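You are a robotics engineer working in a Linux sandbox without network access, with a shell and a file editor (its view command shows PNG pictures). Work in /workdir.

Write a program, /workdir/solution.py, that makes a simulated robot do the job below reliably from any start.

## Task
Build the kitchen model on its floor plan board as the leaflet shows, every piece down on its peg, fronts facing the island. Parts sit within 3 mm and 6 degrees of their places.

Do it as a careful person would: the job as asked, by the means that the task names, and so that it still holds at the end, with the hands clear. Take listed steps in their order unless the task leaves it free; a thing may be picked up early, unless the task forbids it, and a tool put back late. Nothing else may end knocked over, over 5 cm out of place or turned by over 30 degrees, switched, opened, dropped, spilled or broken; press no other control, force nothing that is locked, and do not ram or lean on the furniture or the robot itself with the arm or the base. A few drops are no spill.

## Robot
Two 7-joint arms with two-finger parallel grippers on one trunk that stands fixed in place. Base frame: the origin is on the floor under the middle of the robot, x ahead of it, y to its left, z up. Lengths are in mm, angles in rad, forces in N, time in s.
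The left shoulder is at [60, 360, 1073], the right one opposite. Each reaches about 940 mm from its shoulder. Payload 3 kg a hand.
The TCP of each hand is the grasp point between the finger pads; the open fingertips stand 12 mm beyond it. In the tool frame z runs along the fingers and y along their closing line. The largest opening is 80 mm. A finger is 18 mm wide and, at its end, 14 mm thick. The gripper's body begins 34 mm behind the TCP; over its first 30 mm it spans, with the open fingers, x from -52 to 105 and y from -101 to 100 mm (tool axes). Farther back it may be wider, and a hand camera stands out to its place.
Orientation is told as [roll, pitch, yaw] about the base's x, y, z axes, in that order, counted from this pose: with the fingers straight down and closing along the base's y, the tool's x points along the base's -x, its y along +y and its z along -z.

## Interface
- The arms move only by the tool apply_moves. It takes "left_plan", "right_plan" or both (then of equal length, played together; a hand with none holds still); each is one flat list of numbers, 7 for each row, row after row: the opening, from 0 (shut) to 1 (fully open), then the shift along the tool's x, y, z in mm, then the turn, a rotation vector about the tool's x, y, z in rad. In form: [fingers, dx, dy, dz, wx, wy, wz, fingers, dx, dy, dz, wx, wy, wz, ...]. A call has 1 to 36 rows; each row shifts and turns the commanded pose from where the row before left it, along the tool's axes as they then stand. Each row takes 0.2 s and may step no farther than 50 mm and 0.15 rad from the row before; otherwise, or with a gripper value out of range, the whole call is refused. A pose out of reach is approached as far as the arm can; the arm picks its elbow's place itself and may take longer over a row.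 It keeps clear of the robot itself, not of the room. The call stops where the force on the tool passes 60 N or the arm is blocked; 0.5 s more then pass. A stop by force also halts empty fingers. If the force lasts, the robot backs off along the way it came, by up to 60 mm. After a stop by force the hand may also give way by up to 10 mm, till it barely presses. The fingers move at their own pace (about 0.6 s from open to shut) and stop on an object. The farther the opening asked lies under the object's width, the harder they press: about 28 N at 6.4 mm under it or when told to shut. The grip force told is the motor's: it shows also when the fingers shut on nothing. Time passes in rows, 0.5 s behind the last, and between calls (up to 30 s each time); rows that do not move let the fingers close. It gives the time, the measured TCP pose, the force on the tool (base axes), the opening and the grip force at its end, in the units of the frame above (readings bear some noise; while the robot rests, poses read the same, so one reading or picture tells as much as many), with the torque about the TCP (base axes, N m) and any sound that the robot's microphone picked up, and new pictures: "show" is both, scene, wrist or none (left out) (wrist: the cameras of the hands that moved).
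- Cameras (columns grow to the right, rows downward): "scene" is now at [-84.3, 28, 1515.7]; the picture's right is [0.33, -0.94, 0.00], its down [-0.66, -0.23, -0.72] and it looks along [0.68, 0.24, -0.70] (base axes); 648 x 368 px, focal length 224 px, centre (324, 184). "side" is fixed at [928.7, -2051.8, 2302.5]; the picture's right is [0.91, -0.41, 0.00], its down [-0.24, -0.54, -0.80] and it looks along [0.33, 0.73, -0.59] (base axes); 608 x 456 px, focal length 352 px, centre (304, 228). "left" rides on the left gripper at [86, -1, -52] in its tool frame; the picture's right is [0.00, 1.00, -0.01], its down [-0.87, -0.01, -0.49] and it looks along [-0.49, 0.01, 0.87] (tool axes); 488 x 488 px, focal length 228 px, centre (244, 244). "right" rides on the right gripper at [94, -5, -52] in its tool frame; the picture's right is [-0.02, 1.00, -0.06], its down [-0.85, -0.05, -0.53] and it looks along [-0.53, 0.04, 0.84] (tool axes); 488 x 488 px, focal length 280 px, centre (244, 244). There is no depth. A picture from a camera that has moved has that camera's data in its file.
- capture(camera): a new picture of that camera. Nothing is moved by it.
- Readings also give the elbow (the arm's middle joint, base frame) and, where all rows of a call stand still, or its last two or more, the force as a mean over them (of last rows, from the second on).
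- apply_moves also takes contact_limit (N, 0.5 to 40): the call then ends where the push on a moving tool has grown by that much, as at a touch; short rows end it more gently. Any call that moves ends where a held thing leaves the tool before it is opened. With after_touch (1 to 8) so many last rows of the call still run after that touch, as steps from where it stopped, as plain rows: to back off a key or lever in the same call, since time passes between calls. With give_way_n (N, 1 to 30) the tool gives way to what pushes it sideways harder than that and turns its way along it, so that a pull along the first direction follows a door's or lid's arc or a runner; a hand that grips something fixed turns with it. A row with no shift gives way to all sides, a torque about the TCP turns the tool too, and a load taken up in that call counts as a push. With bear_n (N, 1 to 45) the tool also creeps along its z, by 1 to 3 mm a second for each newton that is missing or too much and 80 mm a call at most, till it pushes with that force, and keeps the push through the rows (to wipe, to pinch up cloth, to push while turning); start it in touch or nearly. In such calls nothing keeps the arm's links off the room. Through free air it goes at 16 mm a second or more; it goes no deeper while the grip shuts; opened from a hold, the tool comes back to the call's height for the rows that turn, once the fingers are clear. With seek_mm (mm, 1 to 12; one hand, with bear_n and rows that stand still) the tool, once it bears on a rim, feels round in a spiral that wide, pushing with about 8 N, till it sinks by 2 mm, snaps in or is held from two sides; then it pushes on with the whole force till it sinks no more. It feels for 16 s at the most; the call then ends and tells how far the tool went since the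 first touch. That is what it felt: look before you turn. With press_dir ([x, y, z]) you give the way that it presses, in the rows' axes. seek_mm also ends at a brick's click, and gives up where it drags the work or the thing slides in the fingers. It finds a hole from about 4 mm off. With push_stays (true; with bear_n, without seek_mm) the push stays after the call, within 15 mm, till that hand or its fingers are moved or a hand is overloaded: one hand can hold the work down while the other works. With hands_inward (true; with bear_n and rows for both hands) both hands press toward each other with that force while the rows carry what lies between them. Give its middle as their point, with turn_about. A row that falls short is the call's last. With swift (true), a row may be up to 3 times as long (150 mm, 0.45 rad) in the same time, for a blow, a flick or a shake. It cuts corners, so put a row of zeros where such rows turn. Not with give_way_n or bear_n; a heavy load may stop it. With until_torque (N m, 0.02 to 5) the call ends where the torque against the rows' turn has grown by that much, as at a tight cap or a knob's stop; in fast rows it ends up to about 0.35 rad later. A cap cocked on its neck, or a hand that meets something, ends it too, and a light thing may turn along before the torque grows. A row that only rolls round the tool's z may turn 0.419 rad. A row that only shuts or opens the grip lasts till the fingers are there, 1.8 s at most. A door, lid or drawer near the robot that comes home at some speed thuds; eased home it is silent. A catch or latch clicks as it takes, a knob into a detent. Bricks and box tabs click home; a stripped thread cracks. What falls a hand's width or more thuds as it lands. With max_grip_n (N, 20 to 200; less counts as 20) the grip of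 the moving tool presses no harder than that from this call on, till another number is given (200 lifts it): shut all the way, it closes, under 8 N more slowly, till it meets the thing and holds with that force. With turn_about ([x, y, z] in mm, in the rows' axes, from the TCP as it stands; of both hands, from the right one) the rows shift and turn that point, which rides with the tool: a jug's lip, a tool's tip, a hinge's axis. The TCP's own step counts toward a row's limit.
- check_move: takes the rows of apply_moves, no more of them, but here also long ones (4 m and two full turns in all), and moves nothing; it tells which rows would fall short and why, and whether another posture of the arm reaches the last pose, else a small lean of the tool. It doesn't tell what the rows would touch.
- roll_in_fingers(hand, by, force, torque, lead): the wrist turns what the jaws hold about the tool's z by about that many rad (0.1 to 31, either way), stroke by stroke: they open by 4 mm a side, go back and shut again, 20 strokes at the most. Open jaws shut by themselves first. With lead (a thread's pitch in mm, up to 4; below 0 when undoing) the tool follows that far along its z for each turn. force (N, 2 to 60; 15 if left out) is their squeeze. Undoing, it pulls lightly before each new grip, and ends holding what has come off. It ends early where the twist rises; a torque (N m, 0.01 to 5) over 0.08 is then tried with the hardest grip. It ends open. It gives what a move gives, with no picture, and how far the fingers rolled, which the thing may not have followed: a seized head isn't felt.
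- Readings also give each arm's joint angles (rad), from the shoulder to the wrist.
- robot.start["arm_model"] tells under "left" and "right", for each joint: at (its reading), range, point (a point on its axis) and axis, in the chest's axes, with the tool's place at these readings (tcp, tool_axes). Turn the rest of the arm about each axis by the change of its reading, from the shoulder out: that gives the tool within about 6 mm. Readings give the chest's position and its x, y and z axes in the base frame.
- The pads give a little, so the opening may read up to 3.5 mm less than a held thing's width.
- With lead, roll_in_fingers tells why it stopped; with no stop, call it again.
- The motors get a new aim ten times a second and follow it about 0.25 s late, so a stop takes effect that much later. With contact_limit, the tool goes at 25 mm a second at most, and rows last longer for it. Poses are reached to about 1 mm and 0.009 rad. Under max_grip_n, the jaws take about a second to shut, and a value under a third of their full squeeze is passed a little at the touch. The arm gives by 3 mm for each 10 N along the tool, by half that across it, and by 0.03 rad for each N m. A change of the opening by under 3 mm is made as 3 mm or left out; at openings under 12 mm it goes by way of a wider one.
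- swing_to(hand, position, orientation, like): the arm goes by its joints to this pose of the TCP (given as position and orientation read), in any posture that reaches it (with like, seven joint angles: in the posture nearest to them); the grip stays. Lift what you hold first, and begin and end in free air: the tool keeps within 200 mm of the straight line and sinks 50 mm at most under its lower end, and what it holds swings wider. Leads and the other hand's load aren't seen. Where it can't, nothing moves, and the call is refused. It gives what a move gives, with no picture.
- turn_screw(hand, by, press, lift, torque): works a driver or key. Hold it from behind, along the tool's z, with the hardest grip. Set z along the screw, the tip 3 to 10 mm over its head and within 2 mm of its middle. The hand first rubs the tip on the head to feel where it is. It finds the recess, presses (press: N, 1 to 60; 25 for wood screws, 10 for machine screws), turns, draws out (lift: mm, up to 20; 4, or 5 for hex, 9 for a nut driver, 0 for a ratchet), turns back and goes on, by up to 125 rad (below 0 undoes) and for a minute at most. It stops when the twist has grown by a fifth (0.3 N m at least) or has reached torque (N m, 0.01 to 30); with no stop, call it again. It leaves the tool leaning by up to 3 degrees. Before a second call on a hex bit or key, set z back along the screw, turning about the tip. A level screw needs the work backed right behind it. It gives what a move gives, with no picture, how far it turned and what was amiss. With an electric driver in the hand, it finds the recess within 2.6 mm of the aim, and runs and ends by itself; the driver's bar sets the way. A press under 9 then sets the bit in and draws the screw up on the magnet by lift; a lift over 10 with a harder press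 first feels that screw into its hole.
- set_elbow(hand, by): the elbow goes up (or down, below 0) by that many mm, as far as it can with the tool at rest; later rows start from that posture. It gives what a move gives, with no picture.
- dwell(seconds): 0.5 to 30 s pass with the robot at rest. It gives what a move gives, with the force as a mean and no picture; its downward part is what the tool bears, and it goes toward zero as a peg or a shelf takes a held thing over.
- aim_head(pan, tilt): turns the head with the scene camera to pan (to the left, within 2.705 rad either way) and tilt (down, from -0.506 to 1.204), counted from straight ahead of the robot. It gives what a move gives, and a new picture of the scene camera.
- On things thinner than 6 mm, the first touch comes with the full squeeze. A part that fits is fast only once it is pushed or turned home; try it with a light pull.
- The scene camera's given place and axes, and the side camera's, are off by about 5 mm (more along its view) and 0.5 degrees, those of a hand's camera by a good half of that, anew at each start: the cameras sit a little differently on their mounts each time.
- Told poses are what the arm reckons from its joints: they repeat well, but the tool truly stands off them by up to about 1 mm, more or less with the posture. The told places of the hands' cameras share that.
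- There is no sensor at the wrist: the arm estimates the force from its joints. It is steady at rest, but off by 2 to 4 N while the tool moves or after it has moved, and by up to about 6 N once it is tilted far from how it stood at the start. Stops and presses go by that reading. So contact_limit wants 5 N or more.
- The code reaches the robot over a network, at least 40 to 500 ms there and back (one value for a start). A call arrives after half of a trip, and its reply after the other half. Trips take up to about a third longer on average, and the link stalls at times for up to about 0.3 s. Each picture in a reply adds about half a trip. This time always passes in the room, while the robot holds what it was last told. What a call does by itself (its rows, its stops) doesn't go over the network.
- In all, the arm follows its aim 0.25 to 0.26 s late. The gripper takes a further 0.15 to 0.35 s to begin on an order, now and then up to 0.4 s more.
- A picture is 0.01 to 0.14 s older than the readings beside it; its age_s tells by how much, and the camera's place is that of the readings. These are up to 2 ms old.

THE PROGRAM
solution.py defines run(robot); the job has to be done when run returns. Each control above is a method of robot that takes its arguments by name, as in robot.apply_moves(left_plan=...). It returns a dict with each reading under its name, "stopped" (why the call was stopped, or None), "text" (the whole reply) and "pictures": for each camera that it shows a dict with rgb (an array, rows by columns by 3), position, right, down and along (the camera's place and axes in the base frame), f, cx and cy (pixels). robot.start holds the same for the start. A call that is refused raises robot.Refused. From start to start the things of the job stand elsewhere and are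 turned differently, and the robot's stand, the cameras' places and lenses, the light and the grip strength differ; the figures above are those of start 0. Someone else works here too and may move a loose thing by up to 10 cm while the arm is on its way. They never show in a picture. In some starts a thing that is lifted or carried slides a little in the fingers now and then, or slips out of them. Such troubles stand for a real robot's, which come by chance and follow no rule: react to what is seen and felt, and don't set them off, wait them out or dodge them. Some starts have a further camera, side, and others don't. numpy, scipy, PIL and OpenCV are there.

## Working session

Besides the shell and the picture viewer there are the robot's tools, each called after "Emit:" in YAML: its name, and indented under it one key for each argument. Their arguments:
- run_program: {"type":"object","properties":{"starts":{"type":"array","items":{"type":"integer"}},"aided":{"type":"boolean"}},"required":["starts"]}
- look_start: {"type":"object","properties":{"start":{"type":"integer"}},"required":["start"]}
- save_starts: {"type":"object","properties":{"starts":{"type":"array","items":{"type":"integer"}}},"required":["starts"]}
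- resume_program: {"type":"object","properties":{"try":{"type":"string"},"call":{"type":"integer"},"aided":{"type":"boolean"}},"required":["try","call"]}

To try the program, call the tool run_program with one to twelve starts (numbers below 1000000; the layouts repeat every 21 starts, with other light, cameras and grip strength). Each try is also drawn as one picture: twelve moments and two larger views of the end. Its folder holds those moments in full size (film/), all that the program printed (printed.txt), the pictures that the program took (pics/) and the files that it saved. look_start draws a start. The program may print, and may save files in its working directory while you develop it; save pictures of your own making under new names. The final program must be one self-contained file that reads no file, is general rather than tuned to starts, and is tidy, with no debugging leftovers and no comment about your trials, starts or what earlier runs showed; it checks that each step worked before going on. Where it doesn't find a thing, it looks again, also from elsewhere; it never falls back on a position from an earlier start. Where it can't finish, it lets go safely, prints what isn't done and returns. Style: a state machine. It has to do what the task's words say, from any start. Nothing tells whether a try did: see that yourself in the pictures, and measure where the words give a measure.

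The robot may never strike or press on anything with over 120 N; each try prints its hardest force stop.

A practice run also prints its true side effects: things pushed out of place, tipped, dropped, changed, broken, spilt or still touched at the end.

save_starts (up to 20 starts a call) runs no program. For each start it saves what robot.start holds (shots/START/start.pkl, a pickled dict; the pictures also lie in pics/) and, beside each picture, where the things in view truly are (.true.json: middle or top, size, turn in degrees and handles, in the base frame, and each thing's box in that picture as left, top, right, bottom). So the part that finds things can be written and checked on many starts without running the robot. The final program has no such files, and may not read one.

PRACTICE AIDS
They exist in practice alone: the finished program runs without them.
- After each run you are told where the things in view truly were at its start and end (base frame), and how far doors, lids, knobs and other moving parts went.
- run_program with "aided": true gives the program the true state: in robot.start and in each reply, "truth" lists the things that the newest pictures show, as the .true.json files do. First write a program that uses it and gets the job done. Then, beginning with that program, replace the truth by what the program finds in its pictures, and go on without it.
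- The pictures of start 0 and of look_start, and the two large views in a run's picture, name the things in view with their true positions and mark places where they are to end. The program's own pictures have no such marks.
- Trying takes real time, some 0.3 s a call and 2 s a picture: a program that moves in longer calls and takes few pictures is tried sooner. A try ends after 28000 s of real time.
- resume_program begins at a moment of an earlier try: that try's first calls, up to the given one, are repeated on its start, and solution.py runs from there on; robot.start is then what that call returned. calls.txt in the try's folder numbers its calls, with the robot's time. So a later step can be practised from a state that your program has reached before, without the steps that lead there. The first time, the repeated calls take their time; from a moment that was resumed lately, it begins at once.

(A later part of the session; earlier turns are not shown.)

```bash
cd /workdir/dev; cat src/65_plan.py
```

```text
# ---------------------------------------------------------------- planning

STOP_COST, BLOCKER_COST = 4.0, 6.0      # of setting a piece down on the way, and of moving another one aside


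class State(enum.Enum):
    OVERVIEW = enum.auto()      # find the table and the board
    CALIBRATE = enum.auto()     # measure the board and the hands' cameras
    SEARCH = enum.auto()        # look for what is missing or in doubt
    CHOOSE = enum.auto()        # plan the next move
    REACH = enum.auto()         # go above the piece and see that all is in place
    SLIDE = enum.auto()         # draw a wall that lies on its face to where it can be taken
    SHOVE = enum.auto()         # push that wall against the room's wall
    SCOOP = enum.auto()         # take it up by one side
    GRASP = enum.auto()         # take the piece and lift it
    CARRY = enum.auto()         # bring it above its seat or a free place
    SEAT = enum.auto()          # lower it on its peg
    SET_DOWN = enum.auto()      # lower it on a free place
    RELEASE = enum.auto()       # let go and see how it stands
    RECOVER = enum.auto()       # free the hand after a trouble
    INSPECT = enum.auto()       # look the whole model over
    FINISH = enum.auto()        # take the hands away and report


@dataclasses.dataclass
class Move:
    """One pick and place or, without a grip, a push."""

    action: State               # what the hand does once it has reached the piece
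    name: str
    arm: Arm
    stroke: list                # tool poses and openings, from where the fingers go down to where they shut
    width: float = 0.0
    grip: np.ndarray = None     # the tool pose in the piece's frame
    target: np.ndarray = None   # where the piece is set down, if not on its seat
    turn: np.ndarray = None     # how it is turned on its seat, if it fits in several ways

    entry = property(lambda self: self.stroke[0][0])
    opening = property(lambda self: self.stroke[0][1])
    tools = property(lambda self: [tool for tool, _ in self.stroke])
    tool = property(lambda self: self.stroke[-1][0])


class Planner:
    """Finds the next move for a piece. Its lists of grips hold the left arm's, then the right arm's."""

    def __init__(self, scene, arms):
        self.scene, self.arms = scene, arms
        self.grips = {name: Grips(name, scene.kit[name], scene.scale) for name in PIECES}
        self.setbacks = []      # hands and tool poses that didn't work out, each with a cost

    def rate(self, name, places, obstacles, among=True):
        among = np.split(np.broadcast_to(among, 2 * len(self.grips[name].poses)), 2)
        rated = [self.grips[name].rate(arm, places, obstacles, self.scene.floor, pick)
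                 for arm, pick in zip(self.arms, among)]
        return (np.hstack([costs + self.reluctance(arm, tools) for arm, (costs, tools) in zip(self.arms, rated)]),
                np.hstack([tools for _, tools in rated]))

    def reluctance(self, arm, tools):
        """What earlier setbacks add to the cost of the tool poses; too many rule them out."""
        total = sum((cost * ramp(np.linalg.norm((tools - tool) * [90, 90, 90, 1], axis=(-2, -1)), 40, 10)
                     for hand, tool, cost in self.setbacks if hand == arm.hand), np.zeros(tools.shape[:-2]))
        return np.where(total > 16, np.inf, total)

    def fixtures(self, name):
        """What will be in the way for certain when it is the piece's turn."""
        scene = self.scene
        return scene.things(name, *scene.loose()) + Boxes.union(
            scene.boxes(other, scene.seat(other)) for other in earlier(name) if other not in scene.seated)

    def picks(self, name, obstacles, tilting):
        """The cost of each grip where the piece is now, its tool pose and, if tilted, the fingers' share of the tilt."""
        T, grips = self.scene.poses[name], self.grips[name]
        costs, tools = (rows[0] for rows in self.rate(name, [T], obstacles))
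        shares = np.zeros(len(costs))
        for tilt in (-0.2, 0.2, -0.35, 0.35, -0.52, 0.52) if tilting else ():
            rated = [grips.rate_tilted(arm, T, tilt, obstacles, self.scene.floor) for arm in self.arms]
            tilted, ends, firsts = map(np.concatenate, zip(*rated))
            tilted += np.concatenate([self.reluctance(arm, part[1]) for arm, part in zip(self.arms, rated)])
            better = tilted < costs
            costs[better], tools[better], shares[better] = tilted[better], ends[better], firsts[better]
        return costs, tools, shares

    def hindrance(self, name, points):
        """How much the piece, left at each point, would be in the way of those that come before it."""
        scene, total = self.scene, np.zeros(len(points))
        for other in earlier(name):
            if other in scene.loose():
                for T in (scene.poses[other], scene.seat(other)):
                    higher = scene.floor + scene.kit[name].size[2] > scene.boxes(other, T).top() + 20
                    total += ramp(np.linalg.norm(points[:, :2] - T[:2, 3], axis=1), 165 if higher else 80, 60)
        return 2 * total

    def spots(self, name, count, staying):
        """Free points of the table or the board to set a piece down on, and a cost for each."""
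        scene, shape = self.scene, self.scene.kit[name]
        radius = np.linalg.norm(shape.size[:2]) / 2
        half = np.array(TABLE_SIZE) / 2 - radius - 20
        points = apply(scene.table, level_grid(-half, half, 15, 0)).reshape(-1, 3)
        points[:, 2] = scene.floor_at(points)
        rim = np.abs((np.abs(apply(inv(scene.board), points)[:, :2]) - scene.kit["board"].size[:2] / 2).max(1))
        things = scene.screens(name) + scene.boxes("board")[1:] + ROOM.at(scene.table)
        room = np.minimum(things.distances(points + 4 * UP), rim + 4) - radius
        heads = things.distances(points + (shape.size[2] + 36) * UP)
        tools = np.array([pose(point + shape.size[2] * UP, FINGERS_DOWN) for point in points])
        reach = sum(ramp(arm.span(tools), SPAN[1] + 60, SPAN[1] - 10) for arm in self.arms)
        detour = sum(np.linalg.norm(points - T[:3, 3], axis=1) for T in (scene.poses[name], scene.seat(name)))
        edge = ramp((np.abs(apply(inv(scene.table), points)[:, :2]) - half).max(1), -60, 0)
        costs = ramp(room, 35, 8) + edge + detour / 500 + staying * self.hindrance(name, points)
        order = np.where((room > 8) & (reach > 0), costs + 2 * ramp(heads, 120, 40) - reach, np.inf)
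        for _ in range(count):
            i = order.argmin()
            if np.isfinite(order[i]):
                yield points[i], costs[i]
            order[np.linalg.norm(points - points[i], axis=1) < 65] = np.inf

    def places(self, name, turns, count, avoid=None):
        """For each free point and each way to rest there: the piece's poses, turned all round, and their cost."""
        scene, shape = self.scene, self.scene.kit[name]
        others = scene.screens(name) + scene.boxes("board")[1:] + (avoid or Boxes()).grown(8)
        for (point, cost), R in itertools.product(self.spots(name, count, avoid is not None), turns):
            alike = turns_alike(name) if abs(R[2, 2]) > 0.99 else 1
            turned = [shape.resting(rot_z(yaw) @ R, point) for yaw in np.arange(0, 6.2 / alike, np.pi / 6)]
            nearby = others + scene.boxes("board")[:int(point[2] < scene.floor + 1)]
            turned = [T for T in turned if shape.boxes.at(T).gap(nearby, 10) > 8]
            if turned:
                yield turned, cost + STOP_COST

    def stops(self, name, turns, count, among, avoid):
        """Places to set a piece down at, the cost of each, and the cost of each grip there."""
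        places, costs, rows = [], [], [np.zeros((0, 2 * len(self.grips[name].poses)))]
        for turned, cost in self.places(name, turns, count, avoid):
            places, costs = places + turned, costs + [cost] * len(turned)
            rows.append(self.rate(name, turned, self.scene.things(name), among)[0])
        return places, np.array(costs), np.concatenate(rows)

    def route(self, name, picks, seats, avoid):
        """The first move of the cheapest way to the seat or, with boxes to avoid, to a place clear of them."""
        costs, tools, shares = picks
        to_go, targets = np.where(avoid is None, seats, np.inf), [None] * len(seats)
        handy = cheapest(costs) | cheapest(seats)
        for turns, count, among in (([np.eye(3)], 14, handy), (standing_turns(name), 5, True)):
            if (costs + to_go).min() < (7 if among is handy else np.inf):
                break
            places, extras, table = self.stops(name, turns, count, among, avoid)
            if not places:
                continue
            later = np.minimum((table + seats).min(1), table.min(1) + 2 * STOP_COST + 2)
            values = extras + np.where([avoid is not None and upright(T) for T in places], later, np.inf)
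            for _ in range(3):
                values = np.minimum(values, (table + to_go).min(1) + extras)
                options = table + values[:, None]
                for i in np.flatnonzero(options.min(0) < to_go):
                    to_go[i], targets[i] = options[:, i].min(), places[options[:, i].argmin()]
        i = (costs + to_go).argmin()
        log("route", name, costs[i], to_go[i])  #DEV
        return self.move(name, i, tools[i], shares[i], targets[i]) if np.isfinite(costs[i] + to_go[i]) else None

    def move(self, name, i, tool, share, target):
        """The move with the grip of that number."""
        scene, grips = self.scene, self.grips[name]
        side, number = divmod(i, len(grips.poses))
        arm, width = self.arms[side], grips.widths[number]
        grip = min(grips.alike @ grips.poses[number], key=lambda grip: apart(scene.poses[name] @ grip, tool)[1])
        place = scene.seat(name) if target is None else target
        end = self.rate(name, [place], scene.things(name), np.arange(2 * len(grips.poses)) == i)[1][0, i] @ inv(grip)
        tilt = apart(scene.poses[name] @ grip, tool)[1]
        stroke = (grips.tilting(scene.poses[name], grip, tool, width, share) if tilt > 0.1
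                  else [(tool, self.opening(name, arm, tool, width))])
        log("move", name, arm.hand, "tool", tool[:3, 3], tool[:3, 2], width, stroke[0][1], "grip", grip[:3, 3], "to", end[:3, 3], target is None, tilt)  #DEV
        return Move(State.GRASP, name, arm, stroke, width, grip, None if target is None else end, inv(place) @ end)

    def opening(self, name, arm, tool, width):
        """How far the fingers have room to open round a piece."""
        room = arm.body(width + FINGER_PLAY)[:4].at(tool).gap(self.scene.screens(name) + ROOM.at(self.scene.table))
        return min(FULL_GAP, width + FINGER_PLAY + np.clip(room - 3, 0, 10))

    def has_room(self, move, tool):
        hand = move.arm.body(move.width + FINGER_PLAY - 2).at(tool) + move.arm.wrist_boxes(tool[None])
        return hand.gap(self.scene.things(move.name)) > -0.5 and move.arm.reaches(tool, -3)

    def approach(self, name, T, load):
        """The level shift that keeps a load best off its neighbours at a place, and the rise that takes it above them."""
        others = self.scene.screens(name)
        shifts = [np.zeros(3), *lifted(circle(6, sides=8), 0) @ self.scene.board[:3, :3].T]
        aside = max(shifts, key=lambda shift: load.at(pose(shift + 14 * UP)).gap(others, 7))
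        near = self.scene.boxes(name, T).gaps(others, 25).min(0) < 22
        return aside, others[near].top() + 12 - self.scene.boxes(name, T).bottom() if near.any() else 0

    def way_in(self, move):
        """The journey of the empty hand to above the piece."""
        body = move.arm.body(move.opening)
        above = move.arm.within_reach(shifted(move.entry, max(self.scene.rise_to_clear(body.at(move.entry)), 40) * UP))
        return Journey(above, body, self.scene.things() + self.scene.top(), (*move.arm.sweep(above, move.entry), *move.tools),
                       self.scene.headroom())

    def goal(self, move, held):
        """The tool pose that has the held piece at its target."""
        return (self.scene.seat(move.name) @ move.turn if move.target is None else move.target) @ inv(held)

    def load(self, move, held):
        """The hand with the held piece, in the tool frame."""
        return move.arm.body(move.width) + self.scene.boxes(move.name, held)

    def sag(self, move, held, tool):
        """How far the held piece could slide down in the fingers at that tool pose."""
        return sag_of(self.scene.kit[move.name], held, -tool[2, :3])

    def lift(self, move, held, tool):
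        return move.arm.within_reach(shifted(tool, (self.sag(move, held, tool) + 14) * UP))

    def way_over(self, move, held, high):
        """The journey of the held piece to just above its peg, or so high that it clears all even if it slides."""
        scene, goal, load = self.scene, self.goal(move, held), self.load(move, held)
        aside, rise = self.approach(move.name, goal @ held, load.at(goal))
        height = peg_height(move.name) * scene.scale + 6
        if high:
            sag = self.sag(move, held, goal)
            height = max(rise, height) + max(sag, 12)
            load += scene.boxes(move.name, shifted(held, -sag * goal[2, :3])).grown(-3)
        hover = move.arm.within_reach(shifted(goal, aside + height * UP))
        return Journey(hover, load, scene.things(move.name) + scene.top(), (goal,))

    def feasible(self, move):
        """Rehearses a move; what the arm can't do is noted as a setback."""
        arm, joints = move.arm, move.arm.joints
        journeys = [(arm.aim, self.way_in(move))]
        if move.action is State.GRASP:
            held = inv(move.grip)
            journeys.append((self.lift(move, held, move.tool), self.way_over(move, held, True)))
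        for start, journey in journeys:
            joints = arm.rehearse(joints, start, journey)
            if joints is None:
                log("infeasible", six(journey.beyond[-1]))  #DEV
                self.setbacks.append((arm.hand, journey.beyond[-1], 30.0))
                return False
        return True

    def refuge(self, move, held):
        """A place close by to set the held piece down at."""
        scene, name, options = self.scene, move.name, []
        now = move.arm.tool @ held
        for T, cost in self.places(name, standing_turns(name), 6):
            tools = (np.array(T)[:, None] @ self.grips[name].alike @ inv(held)).reshape(-1, 4, 4)
            for rise in (0, 5):
                costs = hand_costs(move.arm, shifted(tools, rise * UP), move.width + FINGER_PLAY, scene.things(name), scene.floor)
                costs += cost + rise + 3 * (not upright(T[0])) + self.reluctance(move.arm, tools)
                options.append((costs.min(), tools[costs.argmin()] @ held))
        cost, place = min(options, key=lambda option: option[0], default=(np.inf, now))
        if not np.isfinite(cost):
            raise Trouble(f"there is no place to set the {name} down")
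        return place

    def hand_room(self, arm, stroke):
        return Boxes.union(arm.body(gap).at(tool) + arm.wrist_boxes(tool[None]) for tool, gap in stroke)

    def scoop(self, T, finger):
        """The move that scoops the wall up where it lies against the room's wall, and the wall's poses on the way."""
        scene = self.scene
        stroke, poses = scooping(T, scene.scale, scene.floor, scene.table[:3, 1], finger)
        return Move(State.SCOOP, "wall", self.arms[0], stroke, 16 * scene.scale, inv(poses[-1]) @ stroke[-1][0]), poses

    def shoves(self, T, margin=0):
        """The moves that push the wall from that pose to be scooped up, each with its cost and the room that it needs."""
        scene, shape, arm, options = self.scene, self.scene.kit["wall"], self.arms[0], []
        way, distance = scene.table[:3, 1], scene.to_backstop(shape.boxes.at(T))
        obstacles = (scene.screens(*scene.loose()) + scene.boxes("board") + ROOM[1:].at(scene.table)).grown(margin)
        for finger in (-1, 1) if abs(T[:3, 0] @ way) > np.cos(0.16) and distance < 125 else ():
            scoop, poses = self.scoop(scene.berth(apply(T, shape.middle) + distance * way, T[:3, 2]), finger)
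            lead = np.min(apply(T, shape.hull) @ way) - np.min(apply(poses[0], shape.hull) @ way) - 3
            stroke = [(shifted(scoop.entry, ahead * way + SHOVE_HEIGHT * UP), FULL_GAP) for ahead in np.linspace(lead, 20, 5)]
            cost = max(hand_costs(arm, tool[None], gap, obstacles, scene.floor - 3)[0] for tool, gap in stroke + scoop.stroke)
            move, room = Move(State.SHOVE, "wall", arm, stroke), shape.boxes.at_each(np.array([T, *poses]))
            move.note = "scoop", finger, round(distance), round(arm.span(scoop.tool))  #DEV
            if room.gap(obstacles) > 1:
                options.append((cost + distance / 60 + self.reluctance(arm, move.tool) + self.reluctance(arm, scoop.tool),
                                move, room + self.hand_room(arm, stroke + scoop.stroke)))
        return [option for option in options if np.isfinite(option[0])]

    def berths(self, margin):
        """Level poses of the wall from which it can be shoved and scooped up, with the cost and the room of that."""
        scene = self.scene
        for x, distance, head in itertools.product(range(-210, 241, 30), (45, 70, 100), (-1, 1)):
            point = apply(scene.table, (x, BACKSTOP - distance - scene.kit["wall"].size[0] / 2, 0))
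            level, resting = (scene.berth(point, head * scene.table[:3, 0], slope) for slope in (0, SLOPE))
            for cost, _, room in sorted(self.shoves(resting, margin), key=lambda option: option[0])[:1]:
                yield level, cost, room

    def slide_ways(self, start, goal):
        """The best ways for the wall from start to goal, each with its cost. Its cupboards would drag its rest along."""
        scene, shape = self.scene, self.scene.kit["wall"]
        ways, middle = [], pose(shape.middle)
        for aside in lifted(np.vstack([(0, 0), circle(50, sides=12), circle(100, sides=12)]), 0):
            corners = np.array([start, shifted(start, aside), goal]) @ middle
            ways.append([between(a, b, share) for a, b, count in zip(corners, corners[1:], (4, 9))
                         for share in np.linspace(0, 1, count)])
        steps = np.linalg.norm(np.gradient(np.array(ways)[..., :3, 3], axis=1), axis=2)
        ways = np.array(ways) @ inv(middle)
        swept = shape.boxes.at_each(ways.reshape(-1, 4, 4))
        rest, others = (swept.gaps(boxes, 8).min(1, initial=8).reshape(*steps.shape, -1) for boxes in (
            scene.pieces(*ORDER), scene.things("rest", *scene.loose())))
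        costs = np.sum(steps * (1 + (8 - rest) @ [0.5, 1.5]), 1) / 200
        costs[others.min((1, 2)) < min(others[0, 0].min() - 1, 4)] = np.inf
        return [(ways[i], costs[i]) for i in np.argsort(costs)[:3] if np.isfinite(costs[i])]

    def slides(self, T, obstacles):
        """The moves that slide the wall to where it can be scooped up, each with its cost and the room that it needs."""
        scene, shape, arm, options = self.scene, self.scene.kit["wall"], self.arms[0], []
        under = scene.middle("wall") * [1, 1, 0] + scene.floor * UP
        start = shape.resting(lying(T[:3, 2]), under)
        holds = np.array(list(sliding_holds(scene.scale)))
        holds = holds[np.argsort(hand_costs(arm, start @ holds, SLIDE_GAP, obstacles, scene.floor))[:36]]
        tips = np.array([apply(start @ hold, [(0, y, 12) for y in (-38, 38)]) for hold in holds])
        on_rest = ramp(scene.pieces(*ORDER).distances(tips.reshape(-1, 3)), 60, 15).reshape(-1, 2).max(1)
        for goal, later, room in list(self.berths(12)) or self.berths(0):
            for way, cost in self.slide_ways(start, goal):
                tools = way @ holds[:, None]
                usable = arm.reaches(tools).all(1) & (np.abs(np.diff(arm.lean_and_heading(tools)[1])).max(1) < 1)
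                if usable.any():
                    tools = tools[usable]
                    costs = hand_costs(arm, tools.reshape(-1, 4, 4), SLIDE_GAP, obstacles, scene.floor).reshape(len(tools), -1)
                    costs = costs.max(1) + 3 * on_rest[usable] + self.reluctance(arm, tools[:, -1])
                    move = Move(State.SLIDE, "wall", arm, [(tool, SLIDE_GAP) for tool in tools[costs.argmin()]])
                    move.note = "slide", round(later, 1), round(cost, 1), costs.min().round(1); move.way = way  #DEV
                    options.append((later + cost + costs.min(), move,
                                    room + shape.boxes.at_each(way) + self.hand_room(arm, move.stroke)))
        return [option for option in options if np.isfinite(option[0])]

    def raise_wall(self, waiting):
        """The next move towards getting the wall off its face."""
        T, fixed = self.scene.poses["wall"], self.scene.things(*self.scene.loose())
        options = [(cost, move, self.touching(room, "wall"), room)
                   for cost, move, room in self.shoves(T) or self.slides(T, fixed)]
        for _, move, names, room in sorted(options, key=lambda option: option[0] + len(option[2]))[:6]:
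            log("tipping", _, move.note, names)  #DEV
            move = self.clearing([(names, room)], waiting) if names else move
            if move:
                return move
        return None

    def put_back(self):
        """The move that returns the wall's rest to its place, if it has been dragged along."""
        now, place = self.scene.poses.get("rest"), self.scene.rest_place
        if now is None or place is None:
            return None
        place = min(place, place @ FLIP, key=lambda T: apart(now, T)[1])
        distance, angle = apart(now, place)
        log("rest off", distance, angle)  #DEV
        (picks, tools), (ends, _) = (self.rate("rest", [T], self.scene.things("rest")) for T in (now, place))
        if (distance < 30 and angle < 0.3) or not np.isfinite(picks + ends).any():
            return None
        i = (picks + ends).argmin()
        return self.move("rest", i, tools[0, i], 0, place)

    def blockers(self, name, costs, tools):
        """For the grips that the fewest loose pieces stand in the way of: those pieces and the room the hand needs."""
        scene, grips, options = self.scene, self.grips[name], {}
        for i in np.argsort(costs)[:min(150, np.isfinite(costs).sum())]:
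            side, grip = divmod(i, len(grips.poses))
            arm = self.arms[side]
            hand = arm.body(grips.widths[grip] + FINGER_PLAY).at(tools[i]) + arm.wrist_boxes(tools[i:i + 1])
            names = self.touching(hand, name)
            options.setdefault(names, (costs[i] + BLOCKER_COST * (len(names) + ("wall" in names)), names, hand))
        return [option[1:] for option in sorted(options.values(), key=lambda option: option[0])[:4]]

    def touching(self, boxes, name):
        return tuple(other for other in self.scene.loose() if other != name and self.scene.boxes(other).gap(boxes, 6) < 4)

    def clearing(self, options, waiting):
        """A move that takes a piece out of the room that a hand needs."""
        for names, room in options if len(waiting) < 4 else ():
            for name in names if not set(names) & set(waiting) else ():
                move = self.plan(name, room, waiting)
                if move:
                    return move
        return None

    def plan(self, name, avoid=None, waiting=()):
        """The next move towards seating a piece or, with boxes to avoid, towards leaving it clear of them."""
        scene, waiting = self.scene, (*waiting, name)
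        things, fixed = scene.things(name), scene.things(name, *scene.loose())
        seats = self.rate(name, [scene.seat(name)], things if avoid is None else self.fixtures(name))[0][0]
        if avoid is None:
            room = scene.boxes(name, scene.seat(name))
            if self.touching(room, name):
                return self.clearing([(self.touching(room, name), room)], waiting)
            if not np.isfinite(seats).any():
                costs, tools = self.rate(name, [scene.seat(name)], fixed)
                return self.clearing(self.blockers(name, costs[0], tools[0]), waiting)
        if name == "wall" and face_down(scene.poses[name]):
            return self.raise_wall(waiting)
        for tilting in (False, True):
            picks = self.picks(name, things, tilting)
            move = np.isfinite(picks[0]).any() and self.route(name, picks, seats, avoid)
            move = move or self.clearing(self.blockers(name, *self.picks(name, fixed, tilting)[:2]), waiting)
            if move:
                return move
        return None

    def proposal(self, via_table):
        """Frees what the next piece would shut in, then goes on with that piece, if wanted by way of a free place."""
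        scene, name = self.scene, self.scene.next_piece()
        fixed = scene.things(*scene.loose())
        built = fixed + scene.boxes(name, scene.seat(name))
        for other in scene.loose():
            if other != name and np.linalg.norm(scene.middle(other) - scene.seat(name)[:3, 3]) < 350:
                before, after = (self.picks(other, things, False)[0].min() for things in (fixed, built))
                move = after > max(before + 1, 5) and self.plan(other, scene.boxes(other).grown(30))
                if move:
                    return move
        via_table &= upright(scene.poses[name])
        return via_table and self.plan(name, scene.boxes(name).grown(30)) or self.plan(name)

    def next_move(self, via_table=False):
        for _ in range(10):
            move = self.proposal(via_table)
            if not move or self.feasible(move):
                return move
        return None


def cheapest(costs, count=16):
    """Marks each arm's cheapest grips."""
    return np.concatenate([part <= np.sort(part)[count] for part in np.split(costs, 2)]) & np.isfinite(costs)
```

```bash
cd /workdir/dev; cat src/50_grips.py src/35_hunt.py
```

```text
# ---------------------------------------------------------------- grips

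PAD = np.array([[x, z] for x in np.linspace(-8.5, 8.5, 18) for z in np.linspace(-5.5, 11.5, 18)])
FLIP = pose(R=rot_z(np.pi))
FINGER_PLAY = 7.0       # how much wider than a piece the fingers open at least


def grip_zones(name):
    """Pairs of opposite faces to hold a piece by: closing axis, span of the part between them, and a cost."""
    if name in CABINETS:
        half, height = CABINETS[name][0] / 2, CABINETS[name][1]
        return [(axis, (-half, half, -DEPTH / 2, DEPTH / 2, 0, height), 0) for axis in range(3)]
    if name in STOOLS:
        return [(0, (-10, 10, -12, 12, 24, 44), 0), (0, (-9.5, 9.5, -5, 5, 0, 6), 2), (2, (-7, 7, -7, 7, 0, 38), 1)]
    return {"wall": [(1, (-49, 49, -22, 8, 68, TALL), 0), (1, (-49, 49, -8, 8, 0, 64), 0.3),
                     (2, (-49, 49, -22, -8, 68, TALL), 1)],
            "island": [(1, (-38, 38, -22, 22, 0, 43), 0), (0, (27.5, 38, -11, 11, 36.5, 43), 1),
                       (2, (-38, 38, -22, 22, 0, 43), 1)],
            "slab": [(0, (-17.5, 17.5, 8.5, 20.5, 10.5, 15), 0.5), (1, (-9, 9, 8.5, 20.5, 10.5, 15), 1),
                     (1, (-9, 9, -28.5, 28.5, 1, 12), 0), (2, (-26, 26, -9, 6, 0, 10.5), 1)],
            "rest": [(1, (-52, 52, -26, 26, 0, 12), 0)],
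            "hob": [(axis, (-25, 25, -12, 12, 0, 9), 0) for axis in range(3)],
            "bowl": [(0, (-9, 9, -11, 11, 1, 21), 0), (2, (-6, 6, -6, 6, 0, 15), 1)]}[name]


def turned_zones(name):
    """Each grip zone with its turn about the upright. At a pinch, a cabinet can be held across its corners."""
    zones = [(zone, np.eye(4)) for zone in grip_zones(name)]
    if name in CABINETS:
        width, height = CABINETS[name][:2]
        half = np.hypot(width, DEPTH) / 2
        zones += [((0, (-half, half, -9, 9, height - 24, height), 5), pose(R=rot_z(np.arctan2(side * DEPTH, width))))
                  for side in (-1, 1)]
    return zones


def zone_grips(axis, span):
    """Tool poses in the piece's frame that put the pads on a zone, and the share of the pad that bears."""
    plane = [i for i in range(3) if i != axis]
    low, high = span[plane].T
    spots = [[(a + b) / 2] + [end + way * inset for inset in (8, 20) if b - a > 2 * inset + 9
                              for end, way in ((a, 1), (b, -1))] for a, b in zip(low, high)]
    for angle, spot in itertools.product(np.radians(np.arange(0, 360, 15)), itertools.product(*spots)):
        along = np.zeros(3)
        along[plane] = np.cos(angle), np.sin(angle)
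        R = np.array([np.cross(np.eye(3)[axis], along), np.eye(3)[axis], along]).T
        sideways, ahead = R[plane, 0], R[plane, 2]
        beyond = 8.5 * np.abs(ahead) + 9 * np.abs(sideways) + 1 - np.where(ahead > 0, high - spot, spot - low)
        tcp = span.mean(1)
        tcp[plane] = spot - 3.5 * ahead - np.sign(ahead) * np.maximum(beyond, 0) * (
            np.abs(ahead) > np.where(high - low > (high - low).min(), 0.75, 0.45))
        pad = tcp[plane] + PAD @ [sideways, ahead]
        yield pose(tcp, R), np.all((pad > low) & (pad < high), 1).mean()


def hand_costs(arm, tools, gap, obstacles, floor):
    """How awkward each tool pose is for the arm; infinite where the hand has no room."""
    body, obstacles = arm.body(gap), obstacles + arm.other_arm.grown(10)
    hands = body.at_each(tools)
    gaps = hands.gaps(obstacles, 14.0).min(1, initial=14.0).reshape(-1, len(body))
    heights = (hands.centres[:, 2] - hands.extents()[:, 2] - floor).reshape(-1, len(body))
    fingers, rest = gaps[:, :4].min(1), np.minimum(gaps, heights)[:, 4:].min(1)
    rest = np.minimum(rest, arm.wrist_boxes(tools).gaps(obstacles, 14.0).min(1, initial=14.0))
    span = arm.span(tools)
    costs = (2.0 * np.arccos(np.clip(-tools[:, 2, 2], -1, 1)) + np.maximum(0, 8 - fingers) / 5 + (14 - rest) / 8
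             + 0.12 * arm.twist(tools) ** 2 + np.maximum(0, 20 - np.minimum(span - SPAN[0], SPAN[1] - span)) / 20)
    clear = (fingers > 0.8) & (rest > 3.5) & (heights.min(1) > 0.5)
    return np.where(clear & (tools[:, 2, 2] < -0.45) & arm.reaches(tools), costs, np.inf)


class Grips:
    """The ways to hold one piece."""

    def __init__(self, name, shape, scale):
        self.shape = shape
        turns, scale = (turns_alike(name), scale) if name in ORDER else (1, 1)
        self.alike = np.array([pose(R=rot_z(2 * np.pi * i / turns)) for i in range(turns)])
        rows = []
        for (axis, span, cost), turn in turned_zones(name):
            span = np.reshape(span, (3, 2)) * scale
            width = np.ptp(span[axis])
            if width < FULL_GAP - 12:
                poses, bearing = map(np.array, zip(*zone_grips(axis, span)))
                rows += [(turn @ T @ flip, width, cost + 1.5 * (1 - share / bearing.max())) for flip in (np.eye(4), FLIP)
                         for T, share in zip(poses, bearing) if share > 0.25 * bearing.max()]
        self.poses, self.widths, self.costs = map(np.array, zip(*rows))
        self.fitting = {}

    def fit(self, arm, down):
        """Which grips leave the hand clear of the piece itself, also as it leaves it against the way down."""
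        key = arm.hand, *np.round(down * 2)
        if key not in self.fitting:
            boxes = Boxes.union(self.shape.boxes.at(pose(depth * unit(key[1:]))) for depth in (0, 20, 45))
            fits = np.zeros(len(self.poses), bool)
            for width in set(self.widths):
                pick, body = self.widths == width, arm.body(width + 6)
                gaps = body.at_each(self.poses[pick]).gaps(boxes, 4.0).min(1).reshape(-1, len(body))
                fits[pick] = (gaps[:, :4].min(1) > 0.3) & (gaps[:, 4:].min(1) > 3)
            self.fitting[key] = fits
        return self.fitting[key]

    def rate(self, arm, places, obstacles, floor, among=True):
        """The cost of each grip (infinite where the arm can't) and its tool pose, for the piece at each place.

        The places differ only by a turn about the upright.
        """
        tools = np.asarray(places)[:, None, None] @ (self.alike[:, None] @ self.poses)
        usable = self.fit(arm, -places[0][2, :3]) & among & (tools[..., 2, 2] < -0.45) & (np.abs(tools[..., 2, 1]) < 0.72)
        usable[usable] = arm.reaches(tools[usable]) & arm.reaches(shifted(tools[usable], 50 * UP))
        costs = np.full(usable.shape, np.inf)
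        middle = apply(places[0], self.shape.middle)
        for width in set(self.widths[usable.any((0, 1))]):
            pick = usable & (self.widths == width)
            chosen = tools[pick]
            lever = np.sum(np.cross(middle - chosen[:, :3, 3], UP) * chosen[:, :3, 1], 1)
            blind = obstacles.hide(middle + 5 * UP, (chosen @ arm.lens)[:, :3, 3])
            costs[pick] = hand_costs(arm, chosen, width + FINGER_PLAY, obstacles, floor) + np.abs(lever) / 15 + 1.5 * blind
        best = np.arange(len(places))[:, None], costs.argmin(1), np.arange(len(self.poses))
        return costs[best] + self.costs, tools[best]

    def rate_tilted(self, arm, T, tilt, obstacles, floor):
        """The same for a hand that leans sideways and tips the piece towards itself.

        It also gives the share of the tilt that the closing fingers bring about before the hand moves.
        """
        tools = T @ self.poses
        costs, shares = np.full(len(tools), np.inf), np.zeros(len(tools))
        for i in np.flatnonzero(self.fit(arm, -T[2, :3]) & (tools[:, 2, 2] < -0.6) & (np.abs(tools[:, 2, 1]) < 0.1)):
            tools[i] = self.tipped(T, tilt * np.cross(tools[i, :3, 1], UP)) @ self.poses[i]
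            last = hand_costs(arm, tools[i:i + 1], self.widths[i] + FINGER_PLAY, obstacles, floor)[0]
            for share in (0, 0.14 / abs(tilt)) if np.isfinite(last) else ():
                entry, gap = self.tilting(T, self.poses[i], tools[i], self.widths[i], share)[0]
                cost = max(last, hand_costs(arm, entry[None], gap, obstacles, floor)[0]) + share
                if (cost < costs[i] and self.far_edge(T, entry)[2] < 6
                        and arm.body(gap).at(entry).gap(self.shape.boxes.at(T), 5) > 2.5):
                    costs[i], shares[i] = cost, share
        return costs + self.costs + 1 + 5 * abs(tilt), tools, shares

    def tilting(self, T, grip, tool, width, first):
        """The tool poses and openings that tip a piece into a grip. They leave it no room to fall."""
        turn = rotvec((tool @ inv(T @ grip))[:3, :3])
        edge, stroke = self.far_edge(T, tool), []
        for share in np.linspace(first, 1, 4):
            skew = (1 - share) * np.linalg.norm(turn)
            now, last = (apply(inv(tool) @ self.tipped(T, part * turn) @ inv(T) @ tool, edge) for part in (share, 1))
            gap = width / np.cos(skew) + (12 - last[2]) * np.tan(skew) + 4
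            stroke.append((tool @ pose(now - (last[0], np.sign(edge[1]) * gap / 2, last[2])), gap))
        entry = stroke[0][0]
        return [(entry, min(2 * abs(self.far_edge(T, entry)[1]) + 8, FULL_GAP))] + stroke

    def tipped(self, T, turn):
        turned = nudged(T, np.concatenate([np.zeros(3), turn]))
        return shifted(turned, (self.lowest(T) - self.lowest(turned)) * UP)

    def far_edge(self, T, tool):
        """The point of the piece that lies farthest towards the upper finger, in the tool frame."""
        return max(apply(inv(tool) @ T, self.shape.hull), key=lambda point: point[1] * tool[2, 1])

    def lowest(self, T):
        return apply(T, self.shape.hull)[:, 2].min()


# ---------------------------------------------------------------- a wall on its face
# It is wider than the hand opens. Two fingertips on its back slide it round until one side faces the room's wall.
# Then the hand leans over, pushes it against that backstop, and wedges its lower finger under the other side,
# where the cupboards hold the plate off the table. That side rises until it stands between the fingers.

SCOOP = (   # the wall's rise and the hand's lean (degrees), how far the finger reaches under it, and the opening
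    (0, 41.5, -9, FULL_GAP), (0, 41.5, 5, FULL_GAP), (4, 44, 8, FULL_GAP), (10, 46, 11, FULL_GAP),
    (17, 48, 14, FULL_GAP), (24, 48, 17, FULL_GAP), (42, 48, 19, 16))
SHOVE_HEIGHT = 10.0     # of the finger above the table, to push the wall by its side
SLIDE_GAP = 62.0
SLOPE = 0.2             # of a wall that lies on its foot and its cupboards


def face_down(T):
    return T[2, 1] > 0.85


def lying(ahead, slope=0.0):
    """The orientation of a wall on its face whose head points that way."""
    along = np.cos(slope) * unit(ahead * [1, 1, 0]) + np.sin(slope) * UP
    across = unit(np.cross(UP, along))
    return np.column_stack([across, np.cross(along, across), along])


def sliding_holds(scale):
    """Tool poses, in the wall's frame, that have both fingertips on its back and one of them over the cupboards."""
    for heading, lean in itertools.product(np.radians(np.arange(0, 360, 30)), (0, -0.33, 0.33, -0.65, 0.65)):
        R = rot([0, heading, 0]) @ rot([np.pi / 2, 0, 0]) @ rot([0, lean, 0])
        across, along = (SLIDE_GAP / 2 + 7) * np.abs(R[[0, 2], 1])
        for x in (0, -26, 26) if across < 1 else (0,):
            spot = (x * scale, 8 * scale, min(TALL * scale - 9 - along, 92 * scale))
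            yield pose(spot, R) @ pose((9 * np.sign(lean), 0, -12))


def scooping(T, scale, floor, inward, finger):
    """The tool poses and openings that raise a side of the wall with one finger, and the wall's poses on the way."""
    edge = scale * np.array([-49.0 * np.sign(T[:3, 0] @ inward), -8, 64])
    hinge = apply(T, edge) * [1, 1, 0] + 98 * scale * inward + floor * UP
    stroke, poses = [], []
    for rise, lean, bite, gap in SCOOP:
        rise, lean = np.radians([rise, lean])
        back = 30 * scale * np.sin(rise)
        dip = (WALL_GAP - back) * np.tan(rise)
        wall = pose(hinge - back * inward - dip * UP, rot(rise * np.cross(UP, inward))) @ shifted(T, -hinge)
        normal = np.cos(lean) * inward + np.sin(lean) * UP
        normal = unit(normal - (normal @ wall[:3, 2] + 0.08 * (rise < 0.2)) * wall[:3, 2])
        across = unit(np.cross(UP, normal))
        R = np.column_stack([finger * across, finger * normal, np.cross(across, normal)])
        tool = pose(apply(wall, edge), R) @ pose((-8.5 * np.sign(R[:, 0] @ wall[:3, 2]), finger * gap / 2, bite - 12))
        lack = floor - hand_boxes(gap)[:2].at(tool).bottom()
        stroke.append((shifted(tool, (max(lack, 0) if rise else lack) * UP), gap))
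        poses.append(wall)
    return stroke, np.array(poses)


def best_shots(shots, shape, T, blockers, count=6):
    """A few shots that show the shape from close by and from different sides."""
    points = apply(T, shape.middle + 0.4 * CORNER_SIGNS * shape.size)
    shares = np.array([shot.sees(points, blockers, 6).mean() for shot in shots])
    rays = np.array([shot.eye - points.mean(0) for shot in shots]).reshape(-1, 3)
    worth, chosen = np.sqrt(shares) / np.maximum(np.linalg.norm(rays, axis=1), 200), []
    while len(chosen) < count and worth.max(initial=0) > bool(chosen) / 900:
        i = worth.argmax()
        chosen.append(shots[i])
        worth *= np.clip(np.linalg.norm(unit(rays) - unit(rays[i]), axis=1) / 0.6, 0, 1) ** 0.5
    return chosen


def upright(T):
    return T[2, 2] > 0.99


def settle(shots, name, shape, guess, blockers):
    """The fits near a guess, tried also turned by quarters, the best first: merit and pose."""
    middle, fits = apply(guess, shape.middle), []
    shots = best_shots(shots, shape, guess, blockers, 7)
    sides = np.sort(shape.size[np.argsort(np.abs(guess[2, :3]))[:2]])
    alike = turns_alike(name) if abs(guess[2, 2]) > 0.99 else 1
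    propped = name == "wall" and guess[2, 1] > 0.9
    spread = [4, 4, 3 * propped, 0.08 * propped, 0.08 * propped, 0.15 * (alike < 3)]
    for yaw in np.arange(0, 6.2 / alike, np.pi / 2 if sides[1] < 1.3 * sides[0] else np.pi)[:1 if propped else 4]:
        T = fit_pose(shots, shape, nudged(guess, np.array([0, 0, 0, 0, 0, yaw]), middle), blockers, spread, (4, 2.5, 1.5))
        fits.append((merit_of(shots, shape, T, blockers), T))
    return sorted(fits, key=lambda fit: -fit[0])


def refit(shots, name, shape, T, blockers):
    """The fit near a pose: at its height and lean, unless the shots clearly show others. Gives merit and pose."""
    yaw = 0.1 * (turns_alike(name) < 3 or not upright(T))
    level = fit_pose(shots, shape, T, blockers, [3, 3, 0, 0, 0, yaw], (5, 3, 1.5))
    merit = merit_of(shots, shape, level, blockers, True)
    leans = [np.zeros(3), *(0.2 * QUARTERS @ rot_z(-yaw_of(T)))][:1 if merit > 0.6 else 5]
    guesses = [nudged(level, np.array([0, 0, 2 * lean.any(), *lean]), apply(level, shape.middle)) for lean in leans]
    leaning = max((fit_pose(shots, shape, guess, blockers, [4, 4, 5, 0.15, 0.15, yaw], (8, 6, 4, 2.5, 1.5))
                   for guess in guesses), key=lambda fit: merit_of(shots, shape, fit, blockers))
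    other = merit_of(shots, shape, leaning, blockers, True)
    log("  refit", name, len(shots), merit, other, six(inv(level) @ leaning))  #DEV
    return (other, leaning) if other > max(merit + 0.15, 0.4) else (merit, level)


def sag_of(shape, held, down):
    """How far a held piece can slide that way (in the tool frame) and still be between the pads."""
    return np.clip(8 - np.min(apply(held, shape.hull) @ down), 0, 30)


def fit_slide(shot, shape, held, blockers, pick):
    """The pose of a held piece in the tool frame if the shot clearly shows that it has slid, else None.

    It slides downwards, as the hand stands now or as it has stood since the pick.
    """
    ends = unit(-np.array([shot.tool[2, :3], pick[2, :3]]) * [1, 0, 1])
    downs = unit(np.linspace(*ends, 1 + round(2 * np.linalg.norm(ends[1] - ends[0]))))

    def fitted(shift, turn, spread, reaches):
        guess = shot.tool @ pose(R=rot([0, turn, 0])) @ shifted(held, shift)
        return fit_pose([shot], shape, guess, blockers, spread, reaches, shot.tool)

    def likelihood(fit):
        change = inv(shot.tool) @ fit @ inv(held)
        drop = max(0, *downs @ change[:3, 3])
        return (merit_of([shot], shape, fit, blockers) - (np.sum(change[:3, 3] ** 2) - drop ** 2) / 25 ** 2
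                - min(drop, 8) / 250 - (apart(change, np.eye(4))[1] / 1.5) ** 2)

    starts = [(np.zeros(3), turn) for turn in (0, -0.15, 0.15, -0.3, 0.3)]
    starts += [(drop * down, turn) for down in downs for drop in np.arange(5, sag_of(shape, held, down), 6)
               for turn in (0, -0.2, 0.2)]
    kept = fitted(*starts[0], [0.3, 0.3, 0.3, 0.002, 0.004, 0.002], (3, 2, 1.5))
    slid = max([kept] + [fitted(*start, [3, 0.3, 3, 0.002, 0.1, 0.002], (12, 8, 5, 3, 1.5)) for start in starts], key=likelihood)
    before, after = (merit_of([shot], shape, fit, blockers, True) for fit in (kept, slid))
    now = pinched(inv(shot.tool) @ slid @ inv(held)) @ held
    moved = np.linalg.norm(apply(now, shape.hull) - apply(held, shape.hull), axis=1).max()
    log("held", before, six(inv(shot.tool) @ kept @ inv(held)), after, six(now @ inv(held)), moved)  #DEV
    fit_slide.last = before, after, moved, now  #DEV
    return now if moved > 1.8 and after > max(before + 0.1, 0.45) else None


class Search:
    """Looks for pieces in a set of shots, wherever these show nothing that is known already."""

    STEP, MARGIN = 2.5, 60

    def __init__(self, shots, scene):
        self.shots, self.scene = shots, scene
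        half = np.array(TABLE_SIZE) / 2 + 10
        self.grid = np.float32(apply(scene.table, level_grid(-half, half, self.STEP, 0)) * [1, 1, 0])
        self.free = [shot.free_of(scene.screens() + scene.boxes("board")[1:]) for shot in shots]
        self.soft = [cv2.GaussianBlur(shot.rgb, (0, 0), 1.0) for shot in shots]
        self._layers = {}

    def layer(self, tone, height):
        """For each place at that height, how much the shots show that tone there, or which way their edges run.

        The map has an empty margin round the grid.
        """
        key = tone, 3 * round(height / 3)
        if key not in self._layers:
            points, total, weights = self.grid + key[1] * UP, 0.0, 0.03
            for shot, free, soft in zip(self.shots, self.free, self.soft):
                pixels = shot.project(points)
                weight = sample(free, pixels) * np.minimum(1, 300 / np.linalg.norm(points - shot.eye, axis=2)) ** 3
                if tone == "edge":
                    dy, dx = np.gradient(np.log(np.float32(sample(soft, pixels)) + 20), axis=(0, 1))
                    values = np.sum((dx + 1j * dy) ** 2, 2) / (np.sum(dx * dx + dy * dy, 2) + 0.045 ** 2)
                else:
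                    values = shot.likeness(tone, pixels)
                total, weights = total + weight * values, weights + weight
            self._layers[key] = np.pad(total / weights, self.MARGIN).astype(np.complex64 if tone == "edge" else np.float32)
        return self._layers[key]

    def filled(self, shape, T):
        """For each place, how well the key part of a shape that rests like T could have its middle there."""
        box, tone = shape.key[0].at(T), shape.key[1]
        if box.top() < shape.boxes.at(T).top() - 10 and tone == "dark":
            return ndimage.gaussian_filter(self.layer("plain", box.top()), 6)
        tones = ("dark", "stone") if tone == "dark" else (tone,)
        shares = (0.85 if "plain" in shape.tones else -0.55, 0.85)
        low, high = (np.minimum(1, sum(self.layer(tone, box.centres[0, 2] + share * box.extents()[0, 2])
                                       for tone in tones)) for share in shares)
        if tone == "wood":      # the wall may hide all of its rest but one end
            rim = self.MARGIN + 16
            return ndimage.maximum_filter(np.pad(ndimage.gaussian_filter(np.sqrt(low * high), 1.5)[rim:-rim, rim:-rim], rim), 41)
        blur = 0.45 * box.extents()[0, :2].min() / self.STEP
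        return ndimage.gaussian_filter(np.sqrt(low * high), blur, mode="constant")

    def guesses(self, name, R, floor, count):
        """Rough poses of a piece that rests at that height with orientation R, bar a turn, each with a score."""
        shape = self.scene.kit[name]
        T = shape.resting(R, floor * UP)
        T = shifted(T, -shape.key[0].at(T).centres[0] * [1, 1, 0])
        filled = self.filled(shape, T)[self.MARGIN:-self.MARGIN, self.MARGIN:-self.MARGIN]
        rows, columns = np.nonzero(filled > 0.35)
        places = self.grid[rows, columns] + shape.key[0].at(T).centres
        free = self.scene.pieces("rest").distances(places) > 0.3 * shape.size.min()
        free &= (self.scene.floor_at(places) < floor + 2) & (self.scene.floor_at(places, 25) > floor - 11)
        rows, columns = rows[free], columns[free]
        rims = shape.samples[np.abs(shape.samples[:, 1] @ R[2]) < 0.4]
        rims = rims[~shape.cores.hide(shape.middle + 1e5 * R[2], rims[:, 0])]
        rims = rims[::max(1, len(rims) // 48)]
        points, tangents = apply(T, rims[:, 0]), rims[:, 1] @ R.T @ [1, 1j, 0]
        weights = np.where((rims[:, 2:4] @ R[2]).max(1) > 0.9, 1.0, 0.6)
        layers = [self.layer("edge", z).ravel() for z in points[:, 2]]
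        patches = shape.skin[:, 1] @ R[2] > 0.9
        patches &= ~np.isin(shape.skin_tones, (shape.key[1], "plain", "stone"))
        spots = apply(T, shape.skin[patches, 0])
        tones = [self.layer(tone, z).ravel() for tone, z in zip(shape.skin_tones[patches], spots[:, 2])]
        stride = self.grid.shape[1] + 2 * self.MARGIN
        cells = (rows + self.MARGIN) * stride + columns + self.MARGIN
        alike = max(turns_alike(name), 2 * (name in CABINETS)) if abs(R[2, 2]) > 0.99 else 1
        yaws = np.arange(0, 6.27 / alike, min(0.26, 8 / np.linalg.norm(np.abs(R[:2]) @ shape.size)))
        scores = np.zeros((len(yaws), len(cells)), np.float32)
        for score, turn in zip(scores, np.exp(1j * yaws)):
            offsets = np.round(points @ [1, 1j, 0] * turn / self.STEP)
            for layer, offset, way in zip(layers, offsets, np.complex64(weights * np.conj(tangents * turn) ** 2)):
                score -= (layer[cells + int(offset.imag * stride + offset.real)] * way).real
            for layer, offset in zip(tones, np.round(spots @ [1, 1j, 0] * turn / self.STEP)):
                score += 0.4 * weights.sum() / len(spots) * layer[cells + int(offset.imag * stride + offset.real)]
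        best = (0.1 + scores.max(0) / weights.sum()) * np.minimum(filled[rows, columns], 0.6 if len(spots) else 0.8)
        for _ in range(min(count, len(cells))):
            i = best.argmax()
            if best[i] > 0.05:
                turn = self.scene.table[:3, :3] @ rot_z(yaws[scores[:, i].argmax()])
                yield best[i], pose(self.grid[rows[i], columns[i]], turn) @ T
            best[np.hypot(rows - rows[i], columns - columns[i]) * self.STEP < max(22, 0.4 * np.median(shape.size))] = 0

    def candidates(self, name, ways, count):
        """The best fits of a piece that rests in one of these ways (orientation, height): merit and pose."""
        guesses = sorted((g for way in ways for g in self.guesses(name, *way, count)), key=lambda g: -g[0])
        poses = [T for score, T in guesses[:count + len(ways)] if score > 0.45 * guesses[0][0]]
        shape, screens = self.scene.kit[name], self.scene.screens()
        fits = [settle(self.shots, name, shape, T, screens)[0] for T in poses]
        head_for_foot = pose(shape.size[2] * UP, rot([0, np.pi, 0]))
        return fits + [settle(self.shots, name, shape, T @ head_for_foot, screens)[0]
                       for merit, T in fits if name == "wall" and face_down(T) and merit > 0.5]

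    def plausible(self, name, merit, T):
        """A fit has to be on the table and clear of known pieces, and one of a fallen piece the more striking."""
        cores = self.scene.kit[name].cores.at(T)
        return (merit > (0.17 if upright(T) or name == "wall" else 0.3)
                and self.scene.top(200).distances(cores.corners().reshape(-1, 3)).max() < (45 if name == "wall" else 12)
                and cores.bottom() > self.scene.floor - 4 and cores.gap(self.scene.pieces("rest", *STOOLS)) > -5)

    def find(self, names, ways):
        """Shares the places that fit out among pieces that look alike; gives merit and pose by name."""
        found = [(merit, i, T) for i, name in enumerate(names)
                 for merit, T in self.candidates(name, ways(name), len(names) + 1) if self.plausible(name, merit, T)]
        sites, best = [], {}
        for merit, i, T in sorted(found, key=lambda fit: -fit[0]):
            boxes = self.scene.boxes(names[i], T)
            j = next((j for j, site in enumerate(sites) if site.gap(boxes) < -3), len(sites))
            sites += [boxes] * (j == len(sites))
            best.setdefault((i, j), (merit, T))
        merits = np.zeros((len(names), len(sites)))
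        for (i, j), (merit, _) in best.items():
            merits[i, j] = merit
        log(names, merits.round(2).tolist())  #DEV
        return {names[i]: best[i, j] for i, j in zip(*linear_sum_assignment(-merits)) if (i, j) in best}
```

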